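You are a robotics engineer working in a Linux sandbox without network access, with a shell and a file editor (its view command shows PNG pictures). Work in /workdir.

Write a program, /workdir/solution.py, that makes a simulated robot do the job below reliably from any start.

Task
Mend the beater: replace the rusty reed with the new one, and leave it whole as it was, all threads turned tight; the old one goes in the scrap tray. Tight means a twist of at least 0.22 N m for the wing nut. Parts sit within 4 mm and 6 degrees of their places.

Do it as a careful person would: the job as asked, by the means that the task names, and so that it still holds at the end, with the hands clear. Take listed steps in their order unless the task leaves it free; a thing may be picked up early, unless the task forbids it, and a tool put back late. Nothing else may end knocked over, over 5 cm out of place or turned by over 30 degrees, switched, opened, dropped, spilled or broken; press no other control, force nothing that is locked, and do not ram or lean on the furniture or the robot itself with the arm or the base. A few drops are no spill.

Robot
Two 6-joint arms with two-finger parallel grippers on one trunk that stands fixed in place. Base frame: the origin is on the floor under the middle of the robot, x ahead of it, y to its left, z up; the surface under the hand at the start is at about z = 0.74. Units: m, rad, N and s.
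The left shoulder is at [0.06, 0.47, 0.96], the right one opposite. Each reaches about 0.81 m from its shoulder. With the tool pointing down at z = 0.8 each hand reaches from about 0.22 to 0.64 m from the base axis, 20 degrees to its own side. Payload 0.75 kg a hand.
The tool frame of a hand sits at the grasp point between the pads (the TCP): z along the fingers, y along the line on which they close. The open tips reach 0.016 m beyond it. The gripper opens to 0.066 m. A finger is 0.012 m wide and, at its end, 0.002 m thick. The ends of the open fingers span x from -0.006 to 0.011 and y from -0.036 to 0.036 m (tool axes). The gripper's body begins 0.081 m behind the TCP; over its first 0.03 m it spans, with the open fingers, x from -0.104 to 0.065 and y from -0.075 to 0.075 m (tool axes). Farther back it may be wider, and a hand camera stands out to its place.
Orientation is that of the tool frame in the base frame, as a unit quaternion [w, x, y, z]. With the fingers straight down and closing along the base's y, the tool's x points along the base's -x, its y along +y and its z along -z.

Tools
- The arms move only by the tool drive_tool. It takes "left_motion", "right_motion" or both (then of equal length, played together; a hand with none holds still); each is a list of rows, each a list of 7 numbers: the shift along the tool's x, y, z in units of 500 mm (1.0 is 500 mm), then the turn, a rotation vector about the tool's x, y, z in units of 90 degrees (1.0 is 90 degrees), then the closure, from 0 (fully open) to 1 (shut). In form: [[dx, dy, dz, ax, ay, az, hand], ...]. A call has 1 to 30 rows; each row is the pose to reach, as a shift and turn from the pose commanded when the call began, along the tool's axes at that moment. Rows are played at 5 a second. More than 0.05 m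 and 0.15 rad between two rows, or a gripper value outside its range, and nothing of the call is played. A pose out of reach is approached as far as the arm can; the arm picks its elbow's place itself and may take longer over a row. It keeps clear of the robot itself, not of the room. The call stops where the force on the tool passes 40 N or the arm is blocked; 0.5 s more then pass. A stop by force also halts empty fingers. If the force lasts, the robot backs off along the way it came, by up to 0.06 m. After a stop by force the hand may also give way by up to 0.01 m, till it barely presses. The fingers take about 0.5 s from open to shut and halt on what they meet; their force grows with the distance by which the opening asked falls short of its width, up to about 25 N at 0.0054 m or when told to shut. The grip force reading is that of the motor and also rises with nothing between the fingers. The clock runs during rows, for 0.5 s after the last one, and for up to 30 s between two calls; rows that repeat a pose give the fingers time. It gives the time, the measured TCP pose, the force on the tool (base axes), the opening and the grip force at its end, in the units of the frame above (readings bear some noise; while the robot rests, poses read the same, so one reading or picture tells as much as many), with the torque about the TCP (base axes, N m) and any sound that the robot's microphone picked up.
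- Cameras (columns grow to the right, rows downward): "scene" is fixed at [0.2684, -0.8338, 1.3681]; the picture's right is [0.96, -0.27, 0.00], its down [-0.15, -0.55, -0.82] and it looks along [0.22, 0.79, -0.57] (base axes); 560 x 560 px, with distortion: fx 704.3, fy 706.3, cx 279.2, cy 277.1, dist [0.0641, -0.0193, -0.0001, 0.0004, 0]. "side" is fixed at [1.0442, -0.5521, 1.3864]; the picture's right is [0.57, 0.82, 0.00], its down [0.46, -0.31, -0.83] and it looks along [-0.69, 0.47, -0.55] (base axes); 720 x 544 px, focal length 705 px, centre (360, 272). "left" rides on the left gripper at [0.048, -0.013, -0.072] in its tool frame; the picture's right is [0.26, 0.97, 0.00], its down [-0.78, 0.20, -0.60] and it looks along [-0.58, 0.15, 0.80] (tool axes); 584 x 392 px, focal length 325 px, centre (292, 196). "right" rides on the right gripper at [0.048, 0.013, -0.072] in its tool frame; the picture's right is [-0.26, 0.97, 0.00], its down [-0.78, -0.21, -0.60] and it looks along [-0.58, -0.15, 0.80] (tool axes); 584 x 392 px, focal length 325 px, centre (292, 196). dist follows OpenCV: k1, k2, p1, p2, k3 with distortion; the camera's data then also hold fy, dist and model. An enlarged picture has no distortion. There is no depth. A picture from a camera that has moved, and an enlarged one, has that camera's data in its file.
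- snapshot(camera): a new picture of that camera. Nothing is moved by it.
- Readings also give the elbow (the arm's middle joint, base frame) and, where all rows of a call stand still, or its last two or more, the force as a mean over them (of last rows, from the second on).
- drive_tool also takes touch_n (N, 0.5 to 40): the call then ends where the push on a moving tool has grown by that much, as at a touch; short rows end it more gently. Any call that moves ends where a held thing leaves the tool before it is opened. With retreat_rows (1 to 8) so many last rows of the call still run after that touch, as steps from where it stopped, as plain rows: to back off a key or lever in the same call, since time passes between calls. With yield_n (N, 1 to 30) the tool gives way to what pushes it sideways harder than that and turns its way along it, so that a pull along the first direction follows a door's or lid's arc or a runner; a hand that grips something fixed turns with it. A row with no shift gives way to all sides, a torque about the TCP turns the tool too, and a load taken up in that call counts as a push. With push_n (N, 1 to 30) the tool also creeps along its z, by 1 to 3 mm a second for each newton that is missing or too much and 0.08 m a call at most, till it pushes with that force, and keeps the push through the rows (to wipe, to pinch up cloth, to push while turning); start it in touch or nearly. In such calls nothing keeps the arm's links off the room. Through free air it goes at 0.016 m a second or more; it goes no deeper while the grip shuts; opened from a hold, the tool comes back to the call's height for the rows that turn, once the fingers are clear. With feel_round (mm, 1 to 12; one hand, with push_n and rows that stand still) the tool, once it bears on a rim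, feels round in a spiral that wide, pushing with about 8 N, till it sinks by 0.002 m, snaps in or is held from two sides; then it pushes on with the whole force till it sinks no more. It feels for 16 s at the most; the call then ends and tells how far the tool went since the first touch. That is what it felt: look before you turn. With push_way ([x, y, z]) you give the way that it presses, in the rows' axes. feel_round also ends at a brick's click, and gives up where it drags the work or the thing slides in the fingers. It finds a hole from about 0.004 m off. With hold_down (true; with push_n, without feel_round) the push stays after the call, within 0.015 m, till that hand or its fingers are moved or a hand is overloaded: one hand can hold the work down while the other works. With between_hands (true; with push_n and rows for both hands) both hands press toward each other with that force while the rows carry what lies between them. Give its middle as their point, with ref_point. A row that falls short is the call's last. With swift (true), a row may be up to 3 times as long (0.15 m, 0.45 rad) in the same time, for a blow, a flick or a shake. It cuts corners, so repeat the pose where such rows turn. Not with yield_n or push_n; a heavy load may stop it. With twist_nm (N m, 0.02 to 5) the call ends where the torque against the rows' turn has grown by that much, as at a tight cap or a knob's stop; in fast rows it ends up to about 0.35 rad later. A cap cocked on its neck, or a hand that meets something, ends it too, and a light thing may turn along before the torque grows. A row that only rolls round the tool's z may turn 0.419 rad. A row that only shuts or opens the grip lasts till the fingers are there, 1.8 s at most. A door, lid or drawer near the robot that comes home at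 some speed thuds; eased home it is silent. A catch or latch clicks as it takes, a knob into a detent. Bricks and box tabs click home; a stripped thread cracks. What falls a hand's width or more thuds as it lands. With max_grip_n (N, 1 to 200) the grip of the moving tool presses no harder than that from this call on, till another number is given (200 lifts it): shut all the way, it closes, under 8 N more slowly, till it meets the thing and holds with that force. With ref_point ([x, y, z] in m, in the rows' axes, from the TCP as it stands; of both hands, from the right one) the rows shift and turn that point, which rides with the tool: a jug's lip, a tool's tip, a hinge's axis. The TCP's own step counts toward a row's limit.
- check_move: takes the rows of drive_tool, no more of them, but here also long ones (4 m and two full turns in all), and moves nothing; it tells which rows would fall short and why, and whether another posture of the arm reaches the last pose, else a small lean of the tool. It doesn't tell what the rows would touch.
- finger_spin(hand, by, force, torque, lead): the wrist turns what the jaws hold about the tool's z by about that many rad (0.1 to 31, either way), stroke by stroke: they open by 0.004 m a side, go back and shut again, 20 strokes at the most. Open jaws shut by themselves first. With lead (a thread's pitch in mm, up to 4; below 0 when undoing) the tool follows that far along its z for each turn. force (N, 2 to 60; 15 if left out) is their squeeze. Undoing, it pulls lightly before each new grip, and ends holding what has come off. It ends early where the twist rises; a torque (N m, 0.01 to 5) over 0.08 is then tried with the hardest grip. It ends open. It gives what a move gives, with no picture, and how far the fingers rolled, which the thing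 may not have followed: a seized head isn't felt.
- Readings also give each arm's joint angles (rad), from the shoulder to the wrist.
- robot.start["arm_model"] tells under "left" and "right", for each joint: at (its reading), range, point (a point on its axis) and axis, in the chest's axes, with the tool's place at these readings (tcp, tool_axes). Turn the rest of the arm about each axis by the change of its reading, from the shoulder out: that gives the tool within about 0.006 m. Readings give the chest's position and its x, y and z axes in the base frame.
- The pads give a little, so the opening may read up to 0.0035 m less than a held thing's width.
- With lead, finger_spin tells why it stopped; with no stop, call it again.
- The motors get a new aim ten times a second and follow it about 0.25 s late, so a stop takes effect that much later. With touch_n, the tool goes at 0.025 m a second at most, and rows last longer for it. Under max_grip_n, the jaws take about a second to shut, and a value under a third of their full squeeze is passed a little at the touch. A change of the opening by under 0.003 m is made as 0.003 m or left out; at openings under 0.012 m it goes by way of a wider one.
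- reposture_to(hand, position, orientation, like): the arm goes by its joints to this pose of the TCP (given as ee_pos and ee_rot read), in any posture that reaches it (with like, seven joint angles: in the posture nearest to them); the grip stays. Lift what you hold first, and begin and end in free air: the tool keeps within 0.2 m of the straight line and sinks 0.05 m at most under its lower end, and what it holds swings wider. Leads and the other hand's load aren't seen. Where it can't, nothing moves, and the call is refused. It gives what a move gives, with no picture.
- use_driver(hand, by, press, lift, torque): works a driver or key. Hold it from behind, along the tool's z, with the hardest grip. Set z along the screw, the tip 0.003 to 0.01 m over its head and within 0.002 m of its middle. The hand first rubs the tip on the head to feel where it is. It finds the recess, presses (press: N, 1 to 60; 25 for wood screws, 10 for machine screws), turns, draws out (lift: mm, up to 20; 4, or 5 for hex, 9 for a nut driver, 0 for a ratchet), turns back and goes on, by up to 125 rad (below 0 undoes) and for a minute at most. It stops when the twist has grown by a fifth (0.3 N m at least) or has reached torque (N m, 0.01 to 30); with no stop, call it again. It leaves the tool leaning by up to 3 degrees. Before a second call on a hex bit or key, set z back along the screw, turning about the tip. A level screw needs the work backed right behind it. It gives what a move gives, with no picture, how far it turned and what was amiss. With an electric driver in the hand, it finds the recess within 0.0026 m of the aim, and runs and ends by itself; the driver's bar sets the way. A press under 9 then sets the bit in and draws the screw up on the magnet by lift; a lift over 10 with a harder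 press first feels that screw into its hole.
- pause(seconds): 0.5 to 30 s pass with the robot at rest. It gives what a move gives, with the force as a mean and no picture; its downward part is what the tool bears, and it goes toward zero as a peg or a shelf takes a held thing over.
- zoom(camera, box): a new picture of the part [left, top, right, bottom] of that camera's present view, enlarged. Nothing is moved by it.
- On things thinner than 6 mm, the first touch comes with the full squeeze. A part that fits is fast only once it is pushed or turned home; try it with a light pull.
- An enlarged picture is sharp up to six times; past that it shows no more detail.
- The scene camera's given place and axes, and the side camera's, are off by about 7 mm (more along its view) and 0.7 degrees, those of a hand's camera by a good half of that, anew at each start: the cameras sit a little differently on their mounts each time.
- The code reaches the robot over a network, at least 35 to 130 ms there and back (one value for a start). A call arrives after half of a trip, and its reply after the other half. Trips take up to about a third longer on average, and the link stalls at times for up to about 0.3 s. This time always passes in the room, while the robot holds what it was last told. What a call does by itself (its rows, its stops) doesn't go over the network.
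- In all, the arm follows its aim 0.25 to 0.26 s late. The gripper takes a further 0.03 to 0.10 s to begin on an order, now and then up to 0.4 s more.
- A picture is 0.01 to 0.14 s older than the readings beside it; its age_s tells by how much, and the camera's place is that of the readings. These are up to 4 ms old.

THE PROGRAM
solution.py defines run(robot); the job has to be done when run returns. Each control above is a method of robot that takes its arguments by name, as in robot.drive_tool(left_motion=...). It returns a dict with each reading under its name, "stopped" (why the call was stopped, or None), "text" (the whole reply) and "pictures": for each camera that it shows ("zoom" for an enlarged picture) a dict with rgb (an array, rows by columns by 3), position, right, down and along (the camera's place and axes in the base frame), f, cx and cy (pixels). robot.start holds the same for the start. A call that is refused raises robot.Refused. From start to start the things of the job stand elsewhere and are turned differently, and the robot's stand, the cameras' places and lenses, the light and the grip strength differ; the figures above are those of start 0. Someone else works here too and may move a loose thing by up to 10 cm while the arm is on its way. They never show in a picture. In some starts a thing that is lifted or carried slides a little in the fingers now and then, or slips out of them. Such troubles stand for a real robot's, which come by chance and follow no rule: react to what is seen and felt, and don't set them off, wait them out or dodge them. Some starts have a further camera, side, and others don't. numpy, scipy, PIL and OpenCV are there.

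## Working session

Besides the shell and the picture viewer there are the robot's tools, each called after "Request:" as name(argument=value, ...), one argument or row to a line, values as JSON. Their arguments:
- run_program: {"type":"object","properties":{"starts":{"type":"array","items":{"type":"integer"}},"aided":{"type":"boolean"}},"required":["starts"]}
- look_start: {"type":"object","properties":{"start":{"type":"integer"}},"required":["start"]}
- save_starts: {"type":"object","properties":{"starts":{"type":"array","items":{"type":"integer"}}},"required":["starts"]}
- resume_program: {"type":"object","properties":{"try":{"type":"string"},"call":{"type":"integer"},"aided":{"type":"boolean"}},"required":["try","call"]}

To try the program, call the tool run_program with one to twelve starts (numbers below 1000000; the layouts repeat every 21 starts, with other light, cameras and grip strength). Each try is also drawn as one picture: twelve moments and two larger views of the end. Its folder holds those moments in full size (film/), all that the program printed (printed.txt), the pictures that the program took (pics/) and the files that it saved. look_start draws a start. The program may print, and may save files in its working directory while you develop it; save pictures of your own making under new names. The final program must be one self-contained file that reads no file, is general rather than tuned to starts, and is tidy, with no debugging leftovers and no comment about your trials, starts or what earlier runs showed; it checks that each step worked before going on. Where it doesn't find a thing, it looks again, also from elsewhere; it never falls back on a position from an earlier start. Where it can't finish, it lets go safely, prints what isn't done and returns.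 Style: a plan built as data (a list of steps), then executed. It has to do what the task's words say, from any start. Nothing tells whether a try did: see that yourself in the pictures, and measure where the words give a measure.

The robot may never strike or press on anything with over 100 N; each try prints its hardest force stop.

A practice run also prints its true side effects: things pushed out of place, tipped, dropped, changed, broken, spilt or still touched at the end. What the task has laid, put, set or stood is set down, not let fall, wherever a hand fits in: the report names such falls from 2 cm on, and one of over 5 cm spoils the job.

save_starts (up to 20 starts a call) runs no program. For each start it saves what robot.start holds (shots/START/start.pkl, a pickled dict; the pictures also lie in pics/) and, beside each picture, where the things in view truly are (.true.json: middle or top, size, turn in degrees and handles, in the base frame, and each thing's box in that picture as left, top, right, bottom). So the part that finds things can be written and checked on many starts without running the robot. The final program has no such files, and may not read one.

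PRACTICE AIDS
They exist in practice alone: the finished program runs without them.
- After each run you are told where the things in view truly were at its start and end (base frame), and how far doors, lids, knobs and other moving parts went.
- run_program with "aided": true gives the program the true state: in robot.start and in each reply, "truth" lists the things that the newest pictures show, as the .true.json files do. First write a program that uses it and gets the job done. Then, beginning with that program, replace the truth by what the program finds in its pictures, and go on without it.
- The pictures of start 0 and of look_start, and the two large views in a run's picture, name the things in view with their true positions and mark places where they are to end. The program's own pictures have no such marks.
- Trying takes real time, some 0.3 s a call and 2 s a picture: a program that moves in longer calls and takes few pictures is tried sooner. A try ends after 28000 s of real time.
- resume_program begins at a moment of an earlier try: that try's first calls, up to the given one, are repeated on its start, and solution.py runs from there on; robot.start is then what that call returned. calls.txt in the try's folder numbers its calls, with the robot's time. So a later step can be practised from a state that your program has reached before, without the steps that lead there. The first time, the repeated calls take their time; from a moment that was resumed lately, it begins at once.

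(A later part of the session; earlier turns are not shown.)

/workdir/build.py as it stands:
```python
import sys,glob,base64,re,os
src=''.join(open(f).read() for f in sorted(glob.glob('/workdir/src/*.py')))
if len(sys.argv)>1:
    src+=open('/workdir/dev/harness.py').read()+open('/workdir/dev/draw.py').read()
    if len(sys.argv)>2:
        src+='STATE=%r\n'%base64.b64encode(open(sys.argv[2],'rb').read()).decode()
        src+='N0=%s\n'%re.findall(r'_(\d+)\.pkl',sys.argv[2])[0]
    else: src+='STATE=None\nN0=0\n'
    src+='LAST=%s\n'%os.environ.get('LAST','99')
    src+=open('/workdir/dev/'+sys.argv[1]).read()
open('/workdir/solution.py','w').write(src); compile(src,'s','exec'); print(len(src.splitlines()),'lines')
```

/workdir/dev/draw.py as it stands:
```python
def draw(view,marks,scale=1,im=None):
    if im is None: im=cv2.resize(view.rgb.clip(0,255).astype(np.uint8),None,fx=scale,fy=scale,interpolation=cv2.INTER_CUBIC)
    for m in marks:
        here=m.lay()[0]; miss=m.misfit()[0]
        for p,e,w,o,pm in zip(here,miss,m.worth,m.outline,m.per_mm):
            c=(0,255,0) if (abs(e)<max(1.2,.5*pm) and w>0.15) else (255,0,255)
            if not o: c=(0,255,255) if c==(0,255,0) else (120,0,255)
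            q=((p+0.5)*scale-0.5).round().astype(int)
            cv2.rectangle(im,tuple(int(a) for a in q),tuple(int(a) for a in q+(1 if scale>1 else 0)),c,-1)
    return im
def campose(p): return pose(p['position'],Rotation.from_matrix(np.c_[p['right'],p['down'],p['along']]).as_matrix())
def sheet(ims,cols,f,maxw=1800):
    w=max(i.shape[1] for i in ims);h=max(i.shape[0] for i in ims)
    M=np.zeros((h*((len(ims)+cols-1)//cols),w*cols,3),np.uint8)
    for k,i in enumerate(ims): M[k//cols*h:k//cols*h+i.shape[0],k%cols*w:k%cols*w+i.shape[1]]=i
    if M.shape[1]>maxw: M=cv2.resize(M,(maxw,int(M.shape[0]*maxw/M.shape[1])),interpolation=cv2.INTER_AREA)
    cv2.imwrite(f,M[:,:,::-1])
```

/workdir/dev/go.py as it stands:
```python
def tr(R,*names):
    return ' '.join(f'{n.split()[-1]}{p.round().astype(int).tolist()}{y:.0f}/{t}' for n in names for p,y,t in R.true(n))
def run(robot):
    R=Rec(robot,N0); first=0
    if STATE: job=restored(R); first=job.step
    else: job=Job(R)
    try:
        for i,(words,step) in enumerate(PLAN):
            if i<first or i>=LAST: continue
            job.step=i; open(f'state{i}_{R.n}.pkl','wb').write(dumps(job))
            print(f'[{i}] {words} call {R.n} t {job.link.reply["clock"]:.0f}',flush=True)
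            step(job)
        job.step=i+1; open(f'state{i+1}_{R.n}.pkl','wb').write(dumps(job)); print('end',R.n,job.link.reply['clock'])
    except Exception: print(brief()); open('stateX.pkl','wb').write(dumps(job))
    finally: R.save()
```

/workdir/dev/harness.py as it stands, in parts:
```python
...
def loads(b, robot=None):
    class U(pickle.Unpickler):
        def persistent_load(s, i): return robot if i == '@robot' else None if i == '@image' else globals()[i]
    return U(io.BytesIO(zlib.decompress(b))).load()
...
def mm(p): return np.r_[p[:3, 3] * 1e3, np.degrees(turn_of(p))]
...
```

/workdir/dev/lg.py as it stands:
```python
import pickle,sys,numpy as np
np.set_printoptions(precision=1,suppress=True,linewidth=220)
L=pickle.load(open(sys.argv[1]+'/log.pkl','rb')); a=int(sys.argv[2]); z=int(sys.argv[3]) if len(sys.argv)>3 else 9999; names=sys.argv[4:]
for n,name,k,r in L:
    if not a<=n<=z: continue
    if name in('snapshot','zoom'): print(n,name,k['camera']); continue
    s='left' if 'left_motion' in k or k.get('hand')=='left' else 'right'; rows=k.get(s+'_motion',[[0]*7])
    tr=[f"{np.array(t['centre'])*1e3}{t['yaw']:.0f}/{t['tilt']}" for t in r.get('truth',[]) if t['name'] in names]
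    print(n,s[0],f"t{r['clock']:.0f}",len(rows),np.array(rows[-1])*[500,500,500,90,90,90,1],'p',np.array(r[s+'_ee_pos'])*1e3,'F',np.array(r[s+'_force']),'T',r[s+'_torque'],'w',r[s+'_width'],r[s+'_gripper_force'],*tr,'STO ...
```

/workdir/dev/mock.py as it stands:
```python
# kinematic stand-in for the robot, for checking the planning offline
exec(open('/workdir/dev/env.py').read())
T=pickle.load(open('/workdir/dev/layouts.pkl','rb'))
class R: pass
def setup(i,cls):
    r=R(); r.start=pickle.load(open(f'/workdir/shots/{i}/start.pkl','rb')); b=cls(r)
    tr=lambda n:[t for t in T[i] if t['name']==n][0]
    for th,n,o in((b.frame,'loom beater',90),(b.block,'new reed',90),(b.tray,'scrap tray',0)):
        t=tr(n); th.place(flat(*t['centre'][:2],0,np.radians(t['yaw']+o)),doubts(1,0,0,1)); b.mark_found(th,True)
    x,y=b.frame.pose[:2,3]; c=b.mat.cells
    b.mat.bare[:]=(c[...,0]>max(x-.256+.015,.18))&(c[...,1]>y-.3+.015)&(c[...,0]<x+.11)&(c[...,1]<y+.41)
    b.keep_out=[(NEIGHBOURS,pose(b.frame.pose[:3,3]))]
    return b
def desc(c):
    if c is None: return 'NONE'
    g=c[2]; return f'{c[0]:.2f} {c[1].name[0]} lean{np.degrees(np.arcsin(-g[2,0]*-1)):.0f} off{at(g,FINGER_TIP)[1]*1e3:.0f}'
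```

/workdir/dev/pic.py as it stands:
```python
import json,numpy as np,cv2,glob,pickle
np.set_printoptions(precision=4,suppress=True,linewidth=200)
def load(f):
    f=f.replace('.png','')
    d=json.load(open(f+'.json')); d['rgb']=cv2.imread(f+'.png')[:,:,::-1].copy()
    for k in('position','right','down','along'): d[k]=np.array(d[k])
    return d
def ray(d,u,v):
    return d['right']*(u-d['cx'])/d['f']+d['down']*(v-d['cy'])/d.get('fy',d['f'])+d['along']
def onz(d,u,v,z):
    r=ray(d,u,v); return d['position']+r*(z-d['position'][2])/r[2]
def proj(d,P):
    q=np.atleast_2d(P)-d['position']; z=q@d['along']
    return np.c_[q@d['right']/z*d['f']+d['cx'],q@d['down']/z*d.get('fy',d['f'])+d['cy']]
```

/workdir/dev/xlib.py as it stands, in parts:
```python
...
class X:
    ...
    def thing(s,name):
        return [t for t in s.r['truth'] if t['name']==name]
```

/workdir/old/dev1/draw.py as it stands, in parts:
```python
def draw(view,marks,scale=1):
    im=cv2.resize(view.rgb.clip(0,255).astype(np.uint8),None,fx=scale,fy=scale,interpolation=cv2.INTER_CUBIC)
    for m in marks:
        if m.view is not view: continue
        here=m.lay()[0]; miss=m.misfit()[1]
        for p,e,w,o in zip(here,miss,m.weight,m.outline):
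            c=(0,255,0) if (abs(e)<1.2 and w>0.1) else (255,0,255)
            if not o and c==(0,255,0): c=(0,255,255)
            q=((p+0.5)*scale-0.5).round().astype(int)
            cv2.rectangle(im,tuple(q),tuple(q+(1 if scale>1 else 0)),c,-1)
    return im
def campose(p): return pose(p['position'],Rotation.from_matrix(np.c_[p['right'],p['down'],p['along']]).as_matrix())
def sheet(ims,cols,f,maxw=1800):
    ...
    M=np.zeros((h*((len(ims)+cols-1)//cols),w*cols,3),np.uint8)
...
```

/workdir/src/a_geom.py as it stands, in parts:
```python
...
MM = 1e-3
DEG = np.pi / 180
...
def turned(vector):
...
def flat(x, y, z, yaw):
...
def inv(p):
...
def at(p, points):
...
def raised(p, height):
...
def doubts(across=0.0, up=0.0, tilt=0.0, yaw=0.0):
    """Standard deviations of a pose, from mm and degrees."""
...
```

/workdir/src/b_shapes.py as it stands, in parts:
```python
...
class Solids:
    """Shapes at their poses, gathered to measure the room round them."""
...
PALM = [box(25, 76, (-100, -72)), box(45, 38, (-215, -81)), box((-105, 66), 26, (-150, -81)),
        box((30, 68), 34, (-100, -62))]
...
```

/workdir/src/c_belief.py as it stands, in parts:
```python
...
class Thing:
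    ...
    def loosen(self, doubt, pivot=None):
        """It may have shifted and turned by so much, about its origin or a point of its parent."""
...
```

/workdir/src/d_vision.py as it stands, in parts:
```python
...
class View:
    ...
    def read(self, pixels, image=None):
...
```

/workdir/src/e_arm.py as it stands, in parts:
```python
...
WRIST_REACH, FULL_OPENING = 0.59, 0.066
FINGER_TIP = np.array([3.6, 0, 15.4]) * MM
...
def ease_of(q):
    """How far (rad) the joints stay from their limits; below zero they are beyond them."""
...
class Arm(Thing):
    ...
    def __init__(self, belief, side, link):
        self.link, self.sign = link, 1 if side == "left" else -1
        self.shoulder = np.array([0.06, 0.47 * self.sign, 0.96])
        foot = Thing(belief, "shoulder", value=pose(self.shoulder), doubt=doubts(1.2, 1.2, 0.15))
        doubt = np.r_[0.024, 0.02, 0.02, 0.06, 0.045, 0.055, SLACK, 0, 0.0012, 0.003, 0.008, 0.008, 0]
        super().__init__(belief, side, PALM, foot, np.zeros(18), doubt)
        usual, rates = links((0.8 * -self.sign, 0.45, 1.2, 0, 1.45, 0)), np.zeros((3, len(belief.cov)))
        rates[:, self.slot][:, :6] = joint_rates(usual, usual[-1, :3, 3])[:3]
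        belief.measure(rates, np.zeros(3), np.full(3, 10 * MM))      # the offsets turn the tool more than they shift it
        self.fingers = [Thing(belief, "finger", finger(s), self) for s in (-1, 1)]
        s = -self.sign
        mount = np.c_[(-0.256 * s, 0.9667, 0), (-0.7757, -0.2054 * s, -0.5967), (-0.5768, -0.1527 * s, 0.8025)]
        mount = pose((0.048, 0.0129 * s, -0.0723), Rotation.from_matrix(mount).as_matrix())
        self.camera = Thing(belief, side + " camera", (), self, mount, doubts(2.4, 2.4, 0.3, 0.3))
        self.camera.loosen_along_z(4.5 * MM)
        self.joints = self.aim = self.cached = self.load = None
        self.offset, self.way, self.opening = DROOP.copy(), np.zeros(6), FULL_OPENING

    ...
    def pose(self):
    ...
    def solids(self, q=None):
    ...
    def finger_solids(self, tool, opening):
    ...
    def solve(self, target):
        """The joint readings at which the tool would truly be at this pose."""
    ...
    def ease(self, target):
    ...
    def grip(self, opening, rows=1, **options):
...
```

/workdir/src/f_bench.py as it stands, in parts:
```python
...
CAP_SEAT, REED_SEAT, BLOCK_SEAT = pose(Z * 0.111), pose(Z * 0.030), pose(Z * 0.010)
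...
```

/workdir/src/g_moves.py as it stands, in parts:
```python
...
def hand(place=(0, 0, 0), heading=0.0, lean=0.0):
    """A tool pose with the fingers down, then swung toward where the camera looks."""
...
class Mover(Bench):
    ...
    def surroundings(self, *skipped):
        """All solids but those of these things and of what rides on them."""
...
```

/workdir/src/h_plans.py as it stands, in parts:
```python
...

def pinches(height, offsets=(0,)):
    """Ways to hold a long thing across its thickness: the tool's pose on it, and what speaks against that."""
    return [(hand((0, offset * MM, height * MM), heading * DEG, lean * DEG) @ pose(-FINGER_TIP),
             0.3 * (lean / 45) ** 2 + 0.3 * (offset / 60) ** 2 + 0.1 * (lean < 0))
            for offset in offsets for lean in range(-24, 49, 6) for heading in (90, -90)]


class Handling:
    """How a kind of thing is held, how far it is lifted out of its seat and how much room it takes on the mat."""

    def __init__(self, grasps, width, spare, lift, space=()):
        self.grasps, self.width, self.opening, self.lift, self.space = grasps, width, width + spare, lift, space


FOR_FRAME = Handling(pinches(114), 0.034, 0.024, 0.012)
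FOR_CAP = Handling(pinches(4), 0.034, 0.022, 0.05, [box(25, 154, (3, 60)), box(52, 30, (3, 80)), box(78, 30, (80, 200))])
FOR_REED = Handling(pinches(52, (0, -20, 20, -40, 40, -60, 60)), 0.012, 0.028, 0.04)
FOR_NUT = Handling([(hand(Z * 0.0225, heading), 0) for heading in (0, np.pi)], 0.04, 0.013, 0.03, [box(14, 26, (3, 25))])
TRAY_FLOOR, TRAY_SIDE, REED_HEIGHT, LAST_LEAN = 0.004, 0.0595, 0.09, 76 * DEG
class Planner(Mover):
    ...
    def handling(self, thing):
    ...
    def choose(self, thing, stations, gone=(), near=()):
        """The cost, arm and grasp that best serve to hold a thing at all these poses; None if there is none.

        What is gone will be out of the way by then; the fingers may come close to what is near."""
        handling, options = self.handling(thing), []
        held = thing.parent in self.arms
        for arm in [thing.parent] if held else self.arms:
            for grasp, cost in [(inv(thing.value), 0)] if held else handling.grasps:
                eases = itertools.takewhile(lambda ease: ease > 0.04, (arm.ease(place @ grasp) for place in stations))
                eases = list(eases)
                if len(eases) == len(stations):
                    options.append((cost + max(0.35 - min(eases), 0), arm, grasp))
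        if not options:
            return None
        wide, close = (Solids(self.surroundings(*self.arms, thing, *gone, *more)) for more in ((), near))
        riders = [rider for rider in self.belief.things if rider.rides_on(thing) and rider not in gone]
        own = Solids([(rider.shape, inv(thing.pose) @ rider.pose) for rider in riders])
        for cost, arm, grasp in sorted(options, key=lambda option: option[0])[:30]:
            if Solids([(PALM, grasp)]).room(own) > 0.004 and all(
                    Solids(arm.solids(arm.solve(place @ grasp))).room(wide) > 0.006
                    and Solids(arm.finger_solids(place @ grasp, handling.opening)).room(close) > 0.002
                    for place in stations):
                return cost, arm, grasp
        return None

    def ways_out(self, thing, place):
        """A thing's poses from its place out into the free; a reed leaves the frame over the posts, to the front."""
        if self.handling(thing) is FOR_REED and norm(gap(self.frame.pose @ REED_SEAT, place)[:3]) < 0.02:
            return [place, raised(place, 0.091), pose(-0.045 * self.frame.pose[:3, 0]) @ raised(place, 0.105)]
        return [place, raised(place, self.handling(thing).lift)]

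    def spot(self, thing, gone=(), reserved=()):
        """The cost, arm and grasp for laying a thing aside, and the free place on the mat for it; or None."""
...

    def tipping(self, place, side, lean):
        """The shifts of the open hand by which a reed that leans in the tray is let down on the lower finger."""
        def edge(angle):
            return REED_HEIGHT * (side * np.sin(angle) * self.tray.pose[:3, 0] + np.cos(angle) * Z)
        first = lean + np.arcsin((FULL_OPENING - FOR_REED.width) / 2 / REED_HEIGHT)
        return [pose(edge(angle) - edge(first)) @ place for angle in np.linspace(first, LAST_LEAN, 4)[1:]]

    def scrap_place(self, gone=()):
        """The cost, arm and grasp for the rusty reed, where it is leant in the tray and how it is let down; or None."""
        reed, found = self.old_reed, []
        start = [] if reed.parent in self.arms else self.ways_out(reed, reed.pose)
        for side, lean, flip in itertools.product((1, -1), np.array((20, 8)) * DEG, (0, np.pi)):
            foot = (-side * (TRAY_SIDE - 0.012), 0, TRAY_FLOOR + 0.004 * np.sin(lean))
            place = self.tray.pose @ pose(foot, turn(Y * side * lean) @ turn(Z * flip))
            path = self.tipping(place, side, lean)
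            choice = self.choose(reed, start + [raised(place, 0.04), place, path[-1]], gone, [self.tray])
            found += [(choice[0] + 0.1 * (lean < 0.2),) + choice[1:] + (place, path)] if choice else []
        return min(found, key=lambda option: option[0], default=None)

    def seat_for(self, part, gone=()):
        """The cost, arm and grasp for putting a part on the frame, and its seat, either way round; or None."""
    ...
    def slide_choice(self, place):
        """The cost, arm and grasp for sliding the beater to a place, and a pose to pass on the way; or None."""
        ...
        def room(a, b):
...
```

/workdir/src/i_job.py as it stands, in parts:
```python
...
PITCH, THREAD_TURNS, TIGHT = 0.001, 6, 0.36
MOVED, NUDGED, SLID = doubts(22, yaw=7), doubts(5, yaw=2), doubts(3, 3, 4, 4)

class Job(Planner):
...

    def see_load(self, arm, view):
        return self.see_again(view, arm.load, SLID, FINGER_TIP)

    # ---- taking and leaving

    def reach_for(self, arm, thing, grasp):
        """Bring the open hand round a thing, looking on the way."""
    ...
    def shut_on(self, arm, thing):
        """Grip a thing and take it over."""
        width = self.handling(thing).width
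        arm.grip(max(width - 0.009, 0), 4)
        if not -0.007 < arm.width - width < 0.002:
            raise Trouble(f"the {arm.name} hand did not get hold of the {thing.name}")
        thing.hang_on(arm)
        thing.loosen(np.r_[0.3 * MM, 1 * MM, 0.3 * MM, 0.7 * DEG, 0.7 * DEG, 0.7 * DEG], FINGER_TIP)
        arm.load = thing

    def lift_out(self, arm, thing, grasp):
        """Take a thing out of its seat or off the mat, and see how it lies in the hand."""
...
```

```bash
cd /workdir && cat dev/env.py; cat > /tmp/a1.py <<'E'
exec(open('/workdir/dev/env.py').read())
b=loads(open('/workdir/runs/012_start6/stateX.pkl','rb').read())
r=b.new_reed; arm=r.parent; g=inv(r.value); print(arm.name, mm(g), mm(r.pose))
for flip in (0,np.pi):
    for p in b.ways_out(r,b.frame.pose@REED_SEAT@turned(Z*flip)):
        q=arm.solve(p@g); print(flip,q,ease_of(q), Solids(arm.solids(q)).room(Solids(b.surroundings(*b.arms,r))), Solids(arm.finger_solids(p@g,0.04)).room(Solids(b.surroundings(*b.arms,r))))
print(Solids([(PALM,g)]).room(Solids([(r.shape,np.eye(4))])))
print(b.link.robot, )
import pickle; s=pickle.load(open('/workdir/shots/6/start.pkl','rb')); print([(j['at'],j['range']) for j in s['arm_model']['right']['joints']] if 'joints' in s['arm_model']['right'] else s['arm_model']['right'])
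E
export OMP_NUM_THREADS=1 OPENBLAS_NUM_THREADS=1; python /tmp/a1.py
```

```text
import glob,sys
sys.path.insert(0,'/workdir/dev')
from pic import load
import pickle,json,time
for f in sorted(glob.glob('/workdir/src/*.py')): exec(compile(open(f).read(),f,'exec'))
exec(open('/workdir/dev/draw.py').read())
np.set_printoptions(precision=2,suppress=True,linewidth=200)Traceback (most recent call last):
  File "/tmp/a1.py", line 2, in <module>
    b=loads(open('/workdir/runs/012_start6/stateX.pkl','rb').read())
      ^^^^^
NameError: name 'loads' is not defined. Did you mean: 'load'?
```

View /workdir/runs/012_start6/see0215_005.jpg

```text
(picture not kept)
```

```bash
cd /workdir && cat >> dev/env.py <<'E'
def harness():
    exec(open('/workdir/dev/harness.py').read().split('_see, _view, _k')[0],globals())
harness()
E
export OMP_NUM_THREADS=1 OPENBLAS_NUM_THREADS=1; python /tmp/a1.py
```

```text
right [ -4.    24.01  68.25 111.43 109.97 -26.68] [ 465.22 -188.07  781.21    2.61    5.38   80.21]
0 [ 1.09  1.31  0.2  -0.31  2.07  2.62] -0.3545844827401676 0.042705495848906705 0.03192930695647744
0 [ 1.09  1.18  0.2  -0.33  2.19  2.58] -0.3545844827401676 0.04611044979213219 0.0660316455367409
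0 [ 1.14  1.16  0.2  -0.31  2.23  2.64] -0.3545844827401676 0.04692635238402543 0.07619236554714126
3.141592653589793 [ 0.85  0.79  1.19  0.42  0.84 -0.92] 0.3808323801026211 -0.0015542397448632395 0.03192930695647744
3.141592653589793 [ 0.85  0.68  1.07  0.36  1.05 -0.81] 0.4868963492803976 0.04775163651982728 0.0660316455367409
3.141592653589793 [ 0.92  0.56  1.23  0.34  0.98 -0.76] 0.6085303616311926 0.05902916860418339 0.07429013616807112
0.00019795100402655863
None
{'at': [0.91595, 0.3262, 0.0, 1.27584, -0.00087, 1.55736, 0.91036], 'range': [[-3.05433, 3.05433], [-1.81514, 1.22173], [0.0, 0.0], [0.03491, 3.10669], [-3.05433, 3.05433], [-1.8326, 2.19911], [-3.05433, 3.05433]], 'point': [[0.06, -0.47, -0.0481], [0.06, -0.47, 0.0], [0.06, -0.47, 0.0], [0.1529, -0.349, 0.2651], [0.2747, -0.1905, 0.2588], [0.3355, -0.1112, 0.2557], [0.3345, -0.1127, 0.151]], 'axis': [[0.0, 0.0, 1.0], [-0.7931, 0.6091, 0.0], [0.0, 0.0, 0.0], [-0.7931, 0.6091, 0.0], [0.6088, 0.7927, -0.0313], [-0.7931, 0.609, -0.0009], [-0.0102, -0.0148, -0.9998]], 'slides': [False, False, False, False, False, False, False], 'tcp': [0.3336, -0.1141, 0.056], 'tool_axes': [[-0.9999, -0.0047, 0.0095], [-0.0049, 0.9999, -0.0147], [-0.0094, -0.0148, -0.9998]]}
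```

```bash
cd /workdir && python - <<'E'
import re
p='src/h_plans.py'; s=open(p).read()
a=s.index('def pinches'); b=s.index('class Handling')
s=s[:a]+'''def pinches(top, depth, offsets=(0,)):
    """Ways to hold a long thing across its thickness: the tool's pose on it, and what speaks against that.

    The fingers reach so many mm below its top, or as far as the hand's body lets them."""
    found = []
    for offset, lean, heading in itertools.product(offsets, range(-24, 37, 6), (90, -90)):
        tool = hand((0, offset * MM, 0), heading * DEG, lean * DEG) @ pose(-FINGER_TIP)
        clearance = min(at(tool, part.corners)[:, 2].min() for part in PALM) / MM
        reach = min(depth - 5 * abs(np.sin(lean * DEG)), clearance - 9)
        cost = 0.3 * (lean / 45) ** 2 + 0.3 * (offset / 60) ** 2 + 0.1 * (lean < 0) + 0.015 * (depth - reach)
        found.append((raised(tool, (top - reach) * MM), cost))
    return found


'''+s[b:]
s=s.replace('Handling(pinches(114),','Handling(pinches(135, 21),').replace('Handling(pinches(4),','Handling(pinches(24, 20.5),').replace('pinches(52, (0,','pinches(90, 36, (0,')
s=s.replace('hand(Z * 0.0225, heading)','hand(Z * 0.0185, heading)')
old=s[s.index('        handling, options = self.handling(thing), []'):s.index('    def ways_out')]
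new='''        handling, options = self.handling(thing), []
        held = thing.parent in self.arms
        least_ease, least_room = (-0.02, 0.0) if held else (0.06, 0.007)
        for arm in [thing.parent] if held else self.arms:
            for grasp, cost in [(inv(thing.value), 0)] if held else handling.grasps:
                eases = (arm.ease(place @ grasp) for place in stations)
                eases = list(itertools.takewhile(lambda ease: ease > least_ease, eases))
                if len(eases) == len(stations):
                    options.append((cost + max(0.35 - min(eases), 0), arm, grasp))
        if not options:
            return None
        wide, close = (Solids(self.surroundings(*self.arms, thing, *gone, *more)) for more in ((), near))
        for cost, arm, grasp in sorted(options, key=lambda option: option[0])[:30]:
            if all(Solids(arm.solids(arm.solve(place @ grasp))).room(wide) > least_room
                   and Solids(arm.finger_solids(place @ grasp, handling.opening)).room(close) > least_room - 0.005
                   for place in stations):
                return cost, arm, grasp
        return None

'''
s=s.replace(old,new)
open(p,'w').write(s)
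p='src/i_job.py'; s=open(p).read()
s=s.replace("MOVED, NUDGED, SLID = doubts(22, yaw=7), doubts(5, yaw=2), doubts(3, 3, 4, 4)","MOVED, NUDGED = doubts(22, yaw=7), doubts(5, yaw=2)\nSLID = np.array([6 * MM, 0.7 * MM, 9 * MM, 2 * DEG, 6 * DEG, 2 * DEG])")
s=s.replace("arm.grip(max(width - 0.009, 0), 4)","arm.grip(max(width - 0.012, 0), 4)")
s=s.replace('''        arm.load = thing

''','''        arm.load, arm.held_width = thing, arm.width

''')
s=s.replace('''    def see_load(self, arm, view):
        return self.see_again''','''    def see_load(self, arm, view):
        """See how the load lies in the hand; the fingers' opening changes where it slides between them."""
        if abs(arm.width - arm.held_width) > 0.0007:
            arm.load.loosen(SLID, FINGER_TIP)
            arm.held_width = arm.width
        return self.see_again''')
open(p,'w').write(s)
p='src/e_arm.py'; s=open(p).read()
s=s.replace("self.joints = self.aim = self.cached = self.load = None","self.joints = self.aim = self.cached = self.load = self.held_width = None")
open(p,'w').write(s)
E
export OMP_NUM_THREADS=1 OPENBLAS_NUM_THREADS=1; cat /tmp/t3.py; time python /tmp/t3.py
```

```text
exec(open('/workdir/dev/mock.py').read())
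for i in [int(a) for a in sys.argv[1:]] or range(21):
    b=setup(i,Planner); t0=time.time(); home=b.frame.pose
    e0=b.effort()
    try: p=b.work_place()
    except Trouble as e: print(i,e); continue
    c=None
    if p is not None: c=b.slide_choice(p); b.frame.value=inv(b.table.pose)@p
    nuts=list(b.nuts.values()); s=b.spot(b.cap,nuts)
    print(i,home[:2,3]*1e3,f'{e0:.2f}','->',None if p is None else (p[:2,3]*1e3).round().tolist()+[round(np.degrees(yaw_of(p)))],desc(c),'| nuts',[desc(b.choose(n,b.ways_out(n,n.pose)))[:6] for n in nuts],'| new',desc(b.seat_for(b.new_reed,nuts+[b.cap,b.old_reed])),'| old',desc(b.scrap_place(nuts+[b.cap])),'| cap',desc(s),(s[3][:2,3]*1e3).round(),round(np.degrees(yaw_of(s[3]))),f'{time.time()-t0:.0f}s',flush=True)
0 [ 510. -155.] inf -> [350.0, -110.0, 0] 0.00 r lean-0 off0 | nuts ['0.00 l', '0.00 r'] | new 0.00 r lean-0 off0 | old 0.39 l lean-30 off0 | cap 0.04 r lean-12 off0 [ 455. -110.] 0 4s
1 [ 510. -105.] inf -> [360.0, -30.0, 0] 0.04 r lean-12 off0 | nuts ['0.00 l', '0.00 r'] | new 0.00 r lean-0 off0 | old 0.29 l lean-30 off0 | cap 0.07 r lean-18 off0 [470. -90.] -15 7s
2 [ 460. -105.] inf -> [350.0, -105.0, 0] 0.00 r lean-0 off0 | nuts ['0.00 l', '0.00 r'] | new 0.00 r lean-0 off0 | old 0.34 l lean-30 off0 | cap 0.04 r lean-12 off0 [ 455. -105.] 0 4s
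3 [460.  45.] inf -> [440.0, 30.0, -10] 0.04 l lean-12 off0 | nuts ['0.00 l', '0.00 r'] | new 0.15 r lean-24 off-20 | old 0.29 l lean-30 off0 | cap 0.07 l lean-18 off0 [335.  30.] -10 52s
4 [460. -55.] 1.00 -> [360.0, -40.0, 0] 0.04 r lean-12 off0 | nuts ['0.00 l', '0.00 r'] | new 0.00 r lean-0 off0 | old 0.39 l lean-30 off0 | cap 0.00 r lean-0 off0 [260. -40.] 0 7s
5 [460.  45.] 1.04 -> [420.0, 15.0, 0] 0.04 l lean-12 off0 | nuts ['0.00 l', '0.00 r'] | new 0.12 r lean-18 off20 | old 0.29 l lean-30 off0 | cap 0.05 l lean-12 off0 [320.  15.] 0 52s
6 there is no place where the arms reach all parts of the beater
7 there is no place where the arms reach all parts of the beater
8 [460.  45.] 1.59 -> [420.0, 30.0, 0] 0.04 l lean-12 off0 | nuts ['0.00 l', '0.00 r'] | new 0.14 r lean-24 off0 | old 0.84 l lean-36 off0 | cap 0.04 l lean-12 off0 [320.  30.] 0 45s
9 [ 460. -155.] inf -> [350.0, -125.0, 20] 0.00 r lean-0 off0 | nuts ['0.00 l', '0.00 r'] | new 0.00 r lean-0 off0 | old 0.49 l lean-30 off0 | cap 0.07 r lean-6 off0 [ 470. -125.] 20 4s
10 [ 460. -105.] inf -> [350.0, -105.0, 10] 0.00 r lean-0 off0 | nuts ['0.00 l', '0.00 r'] | new 0.00 r lean-0 off0 | old 0.40 l lean-30 off0 | cap 0.06 r lean-12 off0 [ 455. -105.] 10 4s
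11 [460. -55.] 1.01 -> [380.0, -25.0, 0] 0.04 r lean-12 off0 | nuts ['0.00 l', '0.00 r'] | new 0.01 r lean-6 off0 | old 0.30 l lean-30 off0 | cap 0.01 r lean-6 off0 [275. -25.] 0 25s
12 [460.  45.] 1.01 -> None NONE | nuts ['0.00 l', '0.11 r'] | new 0.52 r lean24 off60 | old 0.29 l lean-30 off0 | cap 0.10 l lean-18 off0 [350.  45.] 0 52s
13 [ 460. -105.] inf -> [350.0, -105.0, 20] 0.00 r lean-0 off0 | nuts ['0.00 l', '0.00 r'] | new 0.00 r lean-0 off0 | old 0.39 l lean-30 off0 | cap 0.07 r lean-6 off0 [ 470. -125.] 20 4s
14 there is no place where the arms reach all parts of the beater
15 there is no place where the arms reach all parts of the beater
16 [460. -55.] 1.01 -> [350.0, -55.0, 0] 0.04 r lean-12 off0 | nuts ['0.00 l', '0.00 r'] | new 0.00 r lean-0 off0 | old 0.32 l lean-30 off-20 | cap 0.10 r lean-18 off0 [455. -75.] 0 7s
17 [ 460. -105.] inf -> [370.0, -45.0, 0] 0.00 r lean-0 off0 | nuts ['0.00 l', '0.00 r'] | new 0.00 r lean-0 off0 | old 0.39 l lean-30 off0 | cap 0.07 r lean-12 off0 [ 470. -105.] 0 6s
18 [410.  -5.] 0.44 -> None NONE | nuts ['0.00 l', '0.00 r'] | new 0.09 r lean-12 off20 | old 0.29 l lean-30 off0 | cap 0.07 r lean-12 off0 [305.  -5.] 0 28s
19 [460. -55.] 1.01 -> [350.0, -40.0, 0] 0.04 r lean-12 off0 | nuts ['0.00 l', '0.00 r'] | new 0.00 r lean-0 off0 | old 0.29 l lean-30 off0 | cap 0.13 r lean-18 off0 [455. -60.] 0 38s
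20 [460. -55.] 1.01 -> [350.0, -40.0, 0] 0.04 r lean-12 off0 | nuts ['0.00 l', '0.00 r'] | new 0.00 r lean-0 off0 | old 0.29 l lean-30 off0 | cap 0.13 r lean-18 off0 [455. -60.] 0 13s
real	8m33.492s
user	8m32.713s
sys	0m0.648s
```

```bash
cd /workdir && cat > /tmp/a2.py <<'E'
exec(open('/workdir/dev/mock.py').read())
import cProfile,pstats
def rep(i,x,y,yaw):
    b=setup(i,Planner); p=flat(x,y,.74,yaw*DEG); c=b.slide_choice(p); b.frame.value=inv(b.table.pose)@p
    nuts=list(b.nuts.values()); s=b.spot(b.cap,nuts)
    print(i,x,y,yaw,desc(c),'| nuts',[desc(b.choose(n,b.ways_out(n,n.pose)))[:6] for n in nuts],'| new',desc(b.seat_for(b.new_reed,nuts+[b.cap,b.old_reed])),'| old',desc(b.scrap_place(nuts+[b.cap])),'| cap',desc(s),mm(b.block.pose),mm(b.tray.pose),flush=True)
pr=cProfile.Profile(); pr.enable()
for a in [(6,.41,.045,0),(6,.36,.03,0),(7,.36,.03,0),(15,.36,.03,0),(14,.38,-.14,0)]: rep(*a)
pr.disable(); pstats.Stats(pr).sort_stats('cumtime').print_stats(18)
E
export OMP_NUM_THREADS=1 OPENBLAS_NUM_THREADS=1; time python /tmp/a2.py | cut -c1-260
```

```text
6 0.41 0.045 0 0.00 l lean-0 off0 | nuts ['0.00 l', '0.00 r'] | new 0.15 r lean-24 off20 | old NONE | cap 0.01 l lean-6 off0 [ 470. -188.  740.    0.    0.   80.] [ 425.  321.  740.   -0.   -0. -101.]
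6 0.36 0.03 0 0.00 l lean-0 off0 | nuts ['0.00 l', '0.00 r'] | new 0.07 r lean-12 off20 | old NONE | cap 0.00 l lean-0 off0 [ 470. -188.  740.    0.    0.   80.] [ 425.  321.  740.   -0.   -0. -101.]
7 0.36 0.03 0 0.00 l lean-0 off0 | nuts ['0.00 l', '0.00 r'] | new 0.07 r lean-12 off20 | old NONE | cap 0.00 l lean-0 off0 [ 406. -181.  740.    0.    0.  109.] [419. 336. 740.   0.   0. -70.]
15 0.36 0.03 0 0.04 l lean-12 off0 | nuts ['0.00 l', '0.00 r'] | new 0.07 r lean-12 off-20 | old NONE | cap 0.15 l lean-18 off0 [ 381. -193.  740.    0.    0.   82.] [427. 318. 740.  -0.  -0. -99.]
14 0.38 -0.14 0 0.11 r lean-18 off0 | nuts ['0.15 r', '0.00 r'] | new 0.00 r lean-0 off0 | old NONE | cap 0.05 r lean-12 off0 [ 459. -360.  740.    0.    0.   88.] [516. 128. 740.   0.   0. -71.]
         6799607 function calls (6786160 primitive calls) in 8.115 seconds

   Ordered by: cumulative time
   List reduced from 300 to 18 due to restriction <18>

   ncalls  tottime  percall  cumtime  percall filename:lineno(function)
        5    0.005    0.001    8.115    1.623 /tmp/a2.py:3(rep)
       77    0.041    0.001    6.366    0.083 /workdir/src/h_plans.py:46(choose)
        5    0.001    0.000    5.687    1.137 /workdir/src/h_plans.py:102(scrap_place)
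      992    0.001    0.000    3.382    0.003 {built-in method builtins.all}
     6362    0.029    0.000    3.381    0.001 /workdir/src/h_plans.py:63(<genexpr>)
    51239    0.105    0.000    2.967    0.000 /workdir/src/e_arm.py:129(solve)
    62057    0.054    0.000    2.897    0.000 /workdir/src/h_plans.py:55(<genexpr>)
    45869    0.020    0.000    2.843    0.000 /workdir/src/e_arm.py:133(ease)
    13500    0.319    0.000    2.642    0.000 /workdir/src/b_shapes.py:38(room)
    51239    0.882    0.000    2.527    0.000 /workdir/src/e_arm.py:34(joints_for)
    27000    0.411    0.000    1.796    0.000 /workdir/src/b_shapes.py:34(distance)
        5    0.022    0.004    1.564    0.313 /workdir/src/h_plans.py:75(spot)
    27000    1.336    0.000    1.336    0.000 {method 'reduceat' of 'numpy.ufunc' objects}
   175003    0.077    0.000    0.860    0.000 /workdir/src/a_geom.py:21(turn)
   175003    0.734    0.000    0.734    0.000 {Rodrigues}
   198360    0.641    0.000    0.641    0.000 {method 'reduce' of 'numpy.ufunc' objects}
    13658    0.150    0.000    0.570    0.000 /workdir/src/b_shapes.py:28(__init__)


real	0m8.452s
user	0m8.322s
sys	0m0.084s
```

```bash
cd /workdir && python - <<'E'
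p='src/h_plans.py'; s=open(p).read()
a=s.index('    def tipping'); b=s.index('    def scrap_place')
s=s[:a]+'''    def tipping(self, place, side, lean):
        """The shifts of the open hand by which a reed that leans in the tray is let down on the lower finger's tip."""
        def edge(angle):
            return REED_HEIGHT * (side * np.sin(angle) * self.tray.pose[:3, 0] + np.cos(angle) * Z)
        reed = self.old_reed
        depth = REED_HEIGHT - at(inv(reed.value), FINGER_TIP)[2] if reed.parent in self.arms else REED_DEPTH * MM
        out = max(depth - 0.015, 0) * place[:3, 2]
        first = lean + np.arcsin((FULL_OPENING - FOR_REED.width) / 2 / REED_HEIGHT)
        return [pose(out + edge(angle) - edge(first)) @ place for angle in np.linspace(first, LAST_LEAN, 4)]

'''+s[b:]
s=s.replace("FOR_FRAME = Handling","REED_DEPTH = 36\nFOR_FRAME = Handling").replace("pinches(90, 36,","pinches(90, REED_DEPTH,")
open(p,'w').write(s)
E
export OMP_NUM_THREADS=1 OPENBLAS_NUM_THREADS=1; time python /tmp/a2.py | cut -c1-260 | head -5; (python /tmp/t3.py 0 1 2 3 4 5 6 7 8 9 10 > /tmp/o1.txt &  python /tmp/t3.py 11 12 13 14 15 16 17 18 19 20 > /tmp/o2.txt &) ; python build.py go.py runs/010_start6/state8_205.pkl
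```

```text
6 0.41 0.045 0 0.00 l lean-0 off0 | nuts ['0.00 l', '0.00 r'] | new 0.15 r lean-24 off20 | old 0.01 l lean-6 off0 | cap 0.01 l lean-6 off0 [ 470. -188.  740.    0.    0.   80.] [ 425.  321.  740.   -0.   -0. -101.]
6 0.36 0.03 0 0.00 l lean-0 off0 | nuts ['0.00 l', '0.00 r'] | new 0.07 r lean-12 off20 | old 0.00 l lean-0 off0 | cap 0.00 l lean-0 off0 [ 470. -188.  740.    0.    0.   80.] [ 425.  321.  740.   -0.   -0. -101.]
7 0.36 0.03 0 0.00 l lean-0 off0 | nuts ['0.00 l', '0.00 r'] | new 0.07 r lean-12 off20 | old 0.00 l lean-0 off0 | cap 0.00 l lean-0 off0 [ 406. -181.  740.    0.    0.  109.] [419. 336. 740.   0.   0. -70.]
15 0.36 0.03 0 0.04 l lean-12 off0 | nuts ['0.00 l', '0.00 r'] | new 0.07 r lean-12 off-20 | old 0.00 l lean-0 off0 | cap 0.15 l lean-18 off0 [ 381. -193.  740.    0.    0.   82.] [427. 318. 740.  -0.  -0. -99.]
14 0.38 -0.14 0 0.11 r lean-18 off0 | nuts ['0.15 r', '0.00 r'] | new 0.00 r lean-0 off0 | old 0.73 l lean24 off60 | cap 0.05 r lean-12 off0 [ 459. -360.  740.    0.    0.   88.] [516. 128. 740.   0.   0. -71.]
1748 lines
real	0m5.770s
user	0m5.696s
sys	0m0.078s
```

Request:
resume_program(
  try="010_start6",
  call=205,
  aided=true,
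)

```text
start 6: the program ran to its end; ended at 473 s after 18 calls; force stops 0; side effects: rd new is still touched; picture: runs/013_start6/film.png
truly, at the start (base frame, m): new reed middle [0.47, -0.188, 0.795], turned -10.0 degrees; reed cap middle [0.41, 0.045, 0.863], turned -90.0 degrees; wing nut middle [0.41, 0.174, 0.885], turned -90.0 degrees; wing nut middle [0.41, -0.084, 0.885], turned -90.0 degrees; rusty reed middle [0.41, 0.045, 0.815], turned -90.0 degrees; scrap top [0.425, 0.321, 0.744], turned -101.0 degrees; loom beater middle [0.41, 0.045, 0.813], turned -90.0 degrees; reed block middle [0.47, -0.188, 0.754], turned -100.0 degrees; scrap tray middle [0.425, 0.321, 0.752], turned -101.0 degrees; beater leaflet middle [0.72, -0.021, 0.873], turned -87.0 degrees; wick pin middle [0.491, 0.491, 0.811], turned -90.0 degrees
truly, at the end (base frame, m): new reed middle [0.365, 0.043, 0.919], turned 89.0 degrees; reed cap middle [0.298, 0.046, 0.752], turned -93.0 degrees; wing nut middle [0.349, 0.233, 0.75], turned 179.0 degrees; wing nut middle [0.275, -0.127, 0.75], turned 0.0 degrees; rusty reed middle [0.432, 0.333, 0.75], turned -11.0 degrees; scrap top [0.425, 0.321, 0.744], turned -101.0 degrees; loom beater middle [0.383, 0.05, 0.813], turned -102.0 degrees; reed block middle [0.47, -0.187, 0.754], turned -100.0 degrees; wick pin middle [0.491, 0.491, 0.811], turned -90.0 degrees; wick pin middle [0.491, 0.539, 0.811], turned -90.0 degrees; scrap tray middle [0.425, 0.321, 0.752], turned -101.0 degrees; beater leaflet middle [0.72, -0.021, 0.873], turned -87.0 degrees; star knob middle [0.39, 0.48, 0.75], turned -90.0 degrees; star knob middle [0.39, 0.55, 0.75], turned -90.0 degrees; wick bar middle [0.27, 0.585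, 0.746], turned -90.0 degrees; pin block middle [0.49, 0.515, 0.762], turned -90.0 degrees
[8] set the new reed in the frame call 205 t 443
fit_reed:1634 > fit:1609 > watch:1566 Trouble: the beater does not show
```

```bash
cd /workdir && python dev/lg.py runs/013_start6 205 230 'new reed' 'loom beater'; cat runs/013_start6/sees.txt; ls runs/013_start6/*.png runs/013_start6/film; cat mont.py
```

```text
206 l t446 12 [ 127.5  126.9 -235.9   22.7   -7.9   34.3    0. ] p [ 296.7  383.9 1100.2] F [ 2.7 -2.2 -0.1] T [0.02, -0.21, 0.05] w 0.0655 0.1 [ 470. -188.  795.]-10/0  
207 r t450 16 [-221.5   29.2  244.4   15.4  -14.3   57.1    0.2] p [ 448.  -182.   893.2] F [-5.4 -6.   0.7] T [-0.09, 0.14, -0.09] w 0.0528 0.0 [ 470. -188.  795.]-10/0 [409.  44. 813.]-91/0  
208 snapshot right
209 r t453 5 [24.6 -1.8 46.7 -0.1  0.1 -0.5  0.4] p [ 449.  -179.8  847.6] F [1.3 1.  3.6] T [-0.15, 0.14, -0.08] w 0.0398 0.0 [ 470. -188.  795.]-10/0 [409.  44. 813.]-91/0  
210 snapshot right
211 r t456 6 [11.2 -2.2 24.3 -0.1  0.  -0.1  0.4] p [ 449.1 -179.9  821.4] F [1.2 1.7 2.7] T [-0.13, 0.1, -0.16] w 0.0398 0.1 [ 470. -188.  795.]-10/0 [409.  44. 813.]-91/0  
212 snapshot right
213 r t458 2 [ 1.8 -2.1 -0.   0.6  0.5  0.4  0.4] p [ 447.9 -181.9  819.9] F [1.5 0.4 2.1] T [0.1, -0.11, 0.15] w 0.0398 0.0 [ 470. -188.  795.]-10/0 [409.  44. 813.]-91/0  
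214 r t459 2 [-0.4  1.9 -0.  -0.6 -0.1  0.1  0.4] p [ 446.8 -182.   818.5] F [-1.5 -1.2  3.1] T [-0.12, 0.16, -0.16] w 0.0398 0.1 [ 470. -188.  795.]-10/0 [409.  44. 813.]-91/0  
215 r t460 2 [-1.2  2.4 -1.5 -0.  -1.2 -0.7  0.4] p [ 449.3 -180.8  820.2] F [ 0.5 -0.2  2. ] T [-0.03, 0.08, -0.07] w 0.0398 0.1 [ 470. -188.  795.]-10/0 [409.  44. 813.]-91/0  
216 r t461 2 [ 1.9  0.4 -0.  -0.1  0.5 -0.3  0.4] p [ 446.9 -179.7  819.1] F [-0.7 -1.4  0.6] T [0.16, -0.12, 0.11] w 0.0398 0.1 [ 470. -188.  795.]-10/0 [409.  44. 813.]-91/0  
217 r t462 2 [-2.  -2.  -0.   0.6 -0.6  0.6  0.4] p [ 448.4 -182.1  820. ] F [-0.3 -1.6  0.4] T [0.2, 0.0, 0.03] w 0.0398 0.0 [ 470. -188.  795.]-10/0 [409.  44. 813.]-91/0  
218 r t463 2 [ 0.6  1.1 -0.6 -0.1 -0.2 -0.1  0.4] p [ 446.9 -181.2  819.8] F [-3.2 -3.7  2.5] T [0.17, 0.0, 0.06] w 0.0398 0.1 [ 470. -188.  795.]-10/0 [409.  44. 813.]-91/0  
219 r t465 4 [0. 0. 0. 0. 0. 0. 1.] p [ 447.1 -181.   819.8] F [0.  0.  1.3] T [-0.16, 0.19, -0.17] w 0.007 33.2 [ 470. -188.  795.]-10/1 [409.  44. 813.]-91/0  
220 r t467 8 [-28.3   4.4 -48.6  -1.6  -1.2   0.6   1. ] p [ 446.1 -180.6  859.8] F [ 1.2  0.5 -6.1] T [0.28, 0.0, 0.04] w 0.007 32.6 [ 469. -187.  835.]-10/1 [409.  44. 813.]-91/0  
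221 snapshot right
222 r t473 18 [  76.9  183.6 -114.1  -41.8    0.7  -88.9    1. ] p [360.6  21.1 939.3] F [-5.1 -7.3 -1.8] T [-0.08, -0.08, -0.01] w 0.007 33.4 [365.  42. 919.]89/5 [383.  50. 813.]-102/0  
223 snapshot right
see0208_001 right new reed+reed block ok=True n=196 share=0.86 surprise=0.2 moved=[ 0.12 -1.03 -0.04  0.02  0.05  0.24] prior=[22.03 22.03  0.77  0.22  0.19  7.  ] 0.5s
see0210_002 right new reed+reed block ok=True n=221 share=0.89 surprise=2.1 moved=[ 0.32  0.1   0.5   0.06 -0.01 -0.12] prior=[0.9  0.71 0.59 0.16 0.16 0.15] 0.1s
see0212_003 right new reed+reed block ok=True n=252 share=0.86 surprise=1.4 moved=[-0.12  0.06  0.1   0.06  0.06 -0.13] prior=[0.72 0.56 0.5  0.14 0.14 0.12] 0.1s
see0221_004 right reed block ok=True n=53 share=0.72 surprise=0.8 moved=[-0.1   1.06  0.05  0.06 -0.01  0.1 ] prior=[1.28 1.26 0.6  0.15 0.13 0.43] 0.3s
see0221_005 right new reed ok=True n=56 share=0.98 surprise=0.7 moved=[-0.8   0.37  0.06  0.77  0.79 -0.21] prior=[1.87 2.15 1.07 1.66 1.66 1.66] 0.4s
see0223_006 right beater ok=False n=23 share=0.34 surprise=0.1 moved=[-0.37  0.08 -0.   -0.    0.    0.54] prior=[5.23 5.24 0.89 0.16 0.17 2.02] 0.3s
see0223_007 right new reed ok=True n=67 share=0.82 surprise=9.2 moved=[ 6.32 -1.27  2.48 -0.32 -5.8  -0.28] prior=[2.22 8.88 8.85 6.06 2.06 2.06] 0.4s
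runs/013_start6/film.png
runs/013_start6/v0208.png
runs/013_start6/v0210.png
runs/013_start6/v0212.png
runs/013_start6/v0221.png
runs/013_start6/v0223.png

runs/013_start6/film:
00_443s.png
01_443s.png
02_443s.png
03_467s.png
04_467s.png
05_467s.png
06_467s.png
07_467s.png
08_467s.png
09_473s.png
10_473s.png
11_473s.png
import sys
from PIL import Image, ImageDraw
out=sys.argv[1]; cols=int(sys.argv[2]); fs=sys.argv[3:]
ims=[Image.open(f).convert('RGB') for f in fs]
w=max(i.width for i in ims); h=max(i.height for i in ims)
rows=(len(ims)+cols-1)//cols
M=Image.new('RGB',(w*cols,h*rows))
for k,im in enumerate(ims):
    M.paste(im,((k%cols)*w,(k//cols)*h))
    ImageDraw.Draw(M).text(((k%cols)*w+3,(k//cols)*h+3),'/'.join(fs[k].split('/')[-3:]).replace('/pics',''),fill=(255,255,0))
if M.width>1800: M=M.resize((1800,int(M.height*1800/M.width)),Image.LANCZOS)
M.save(out)
```

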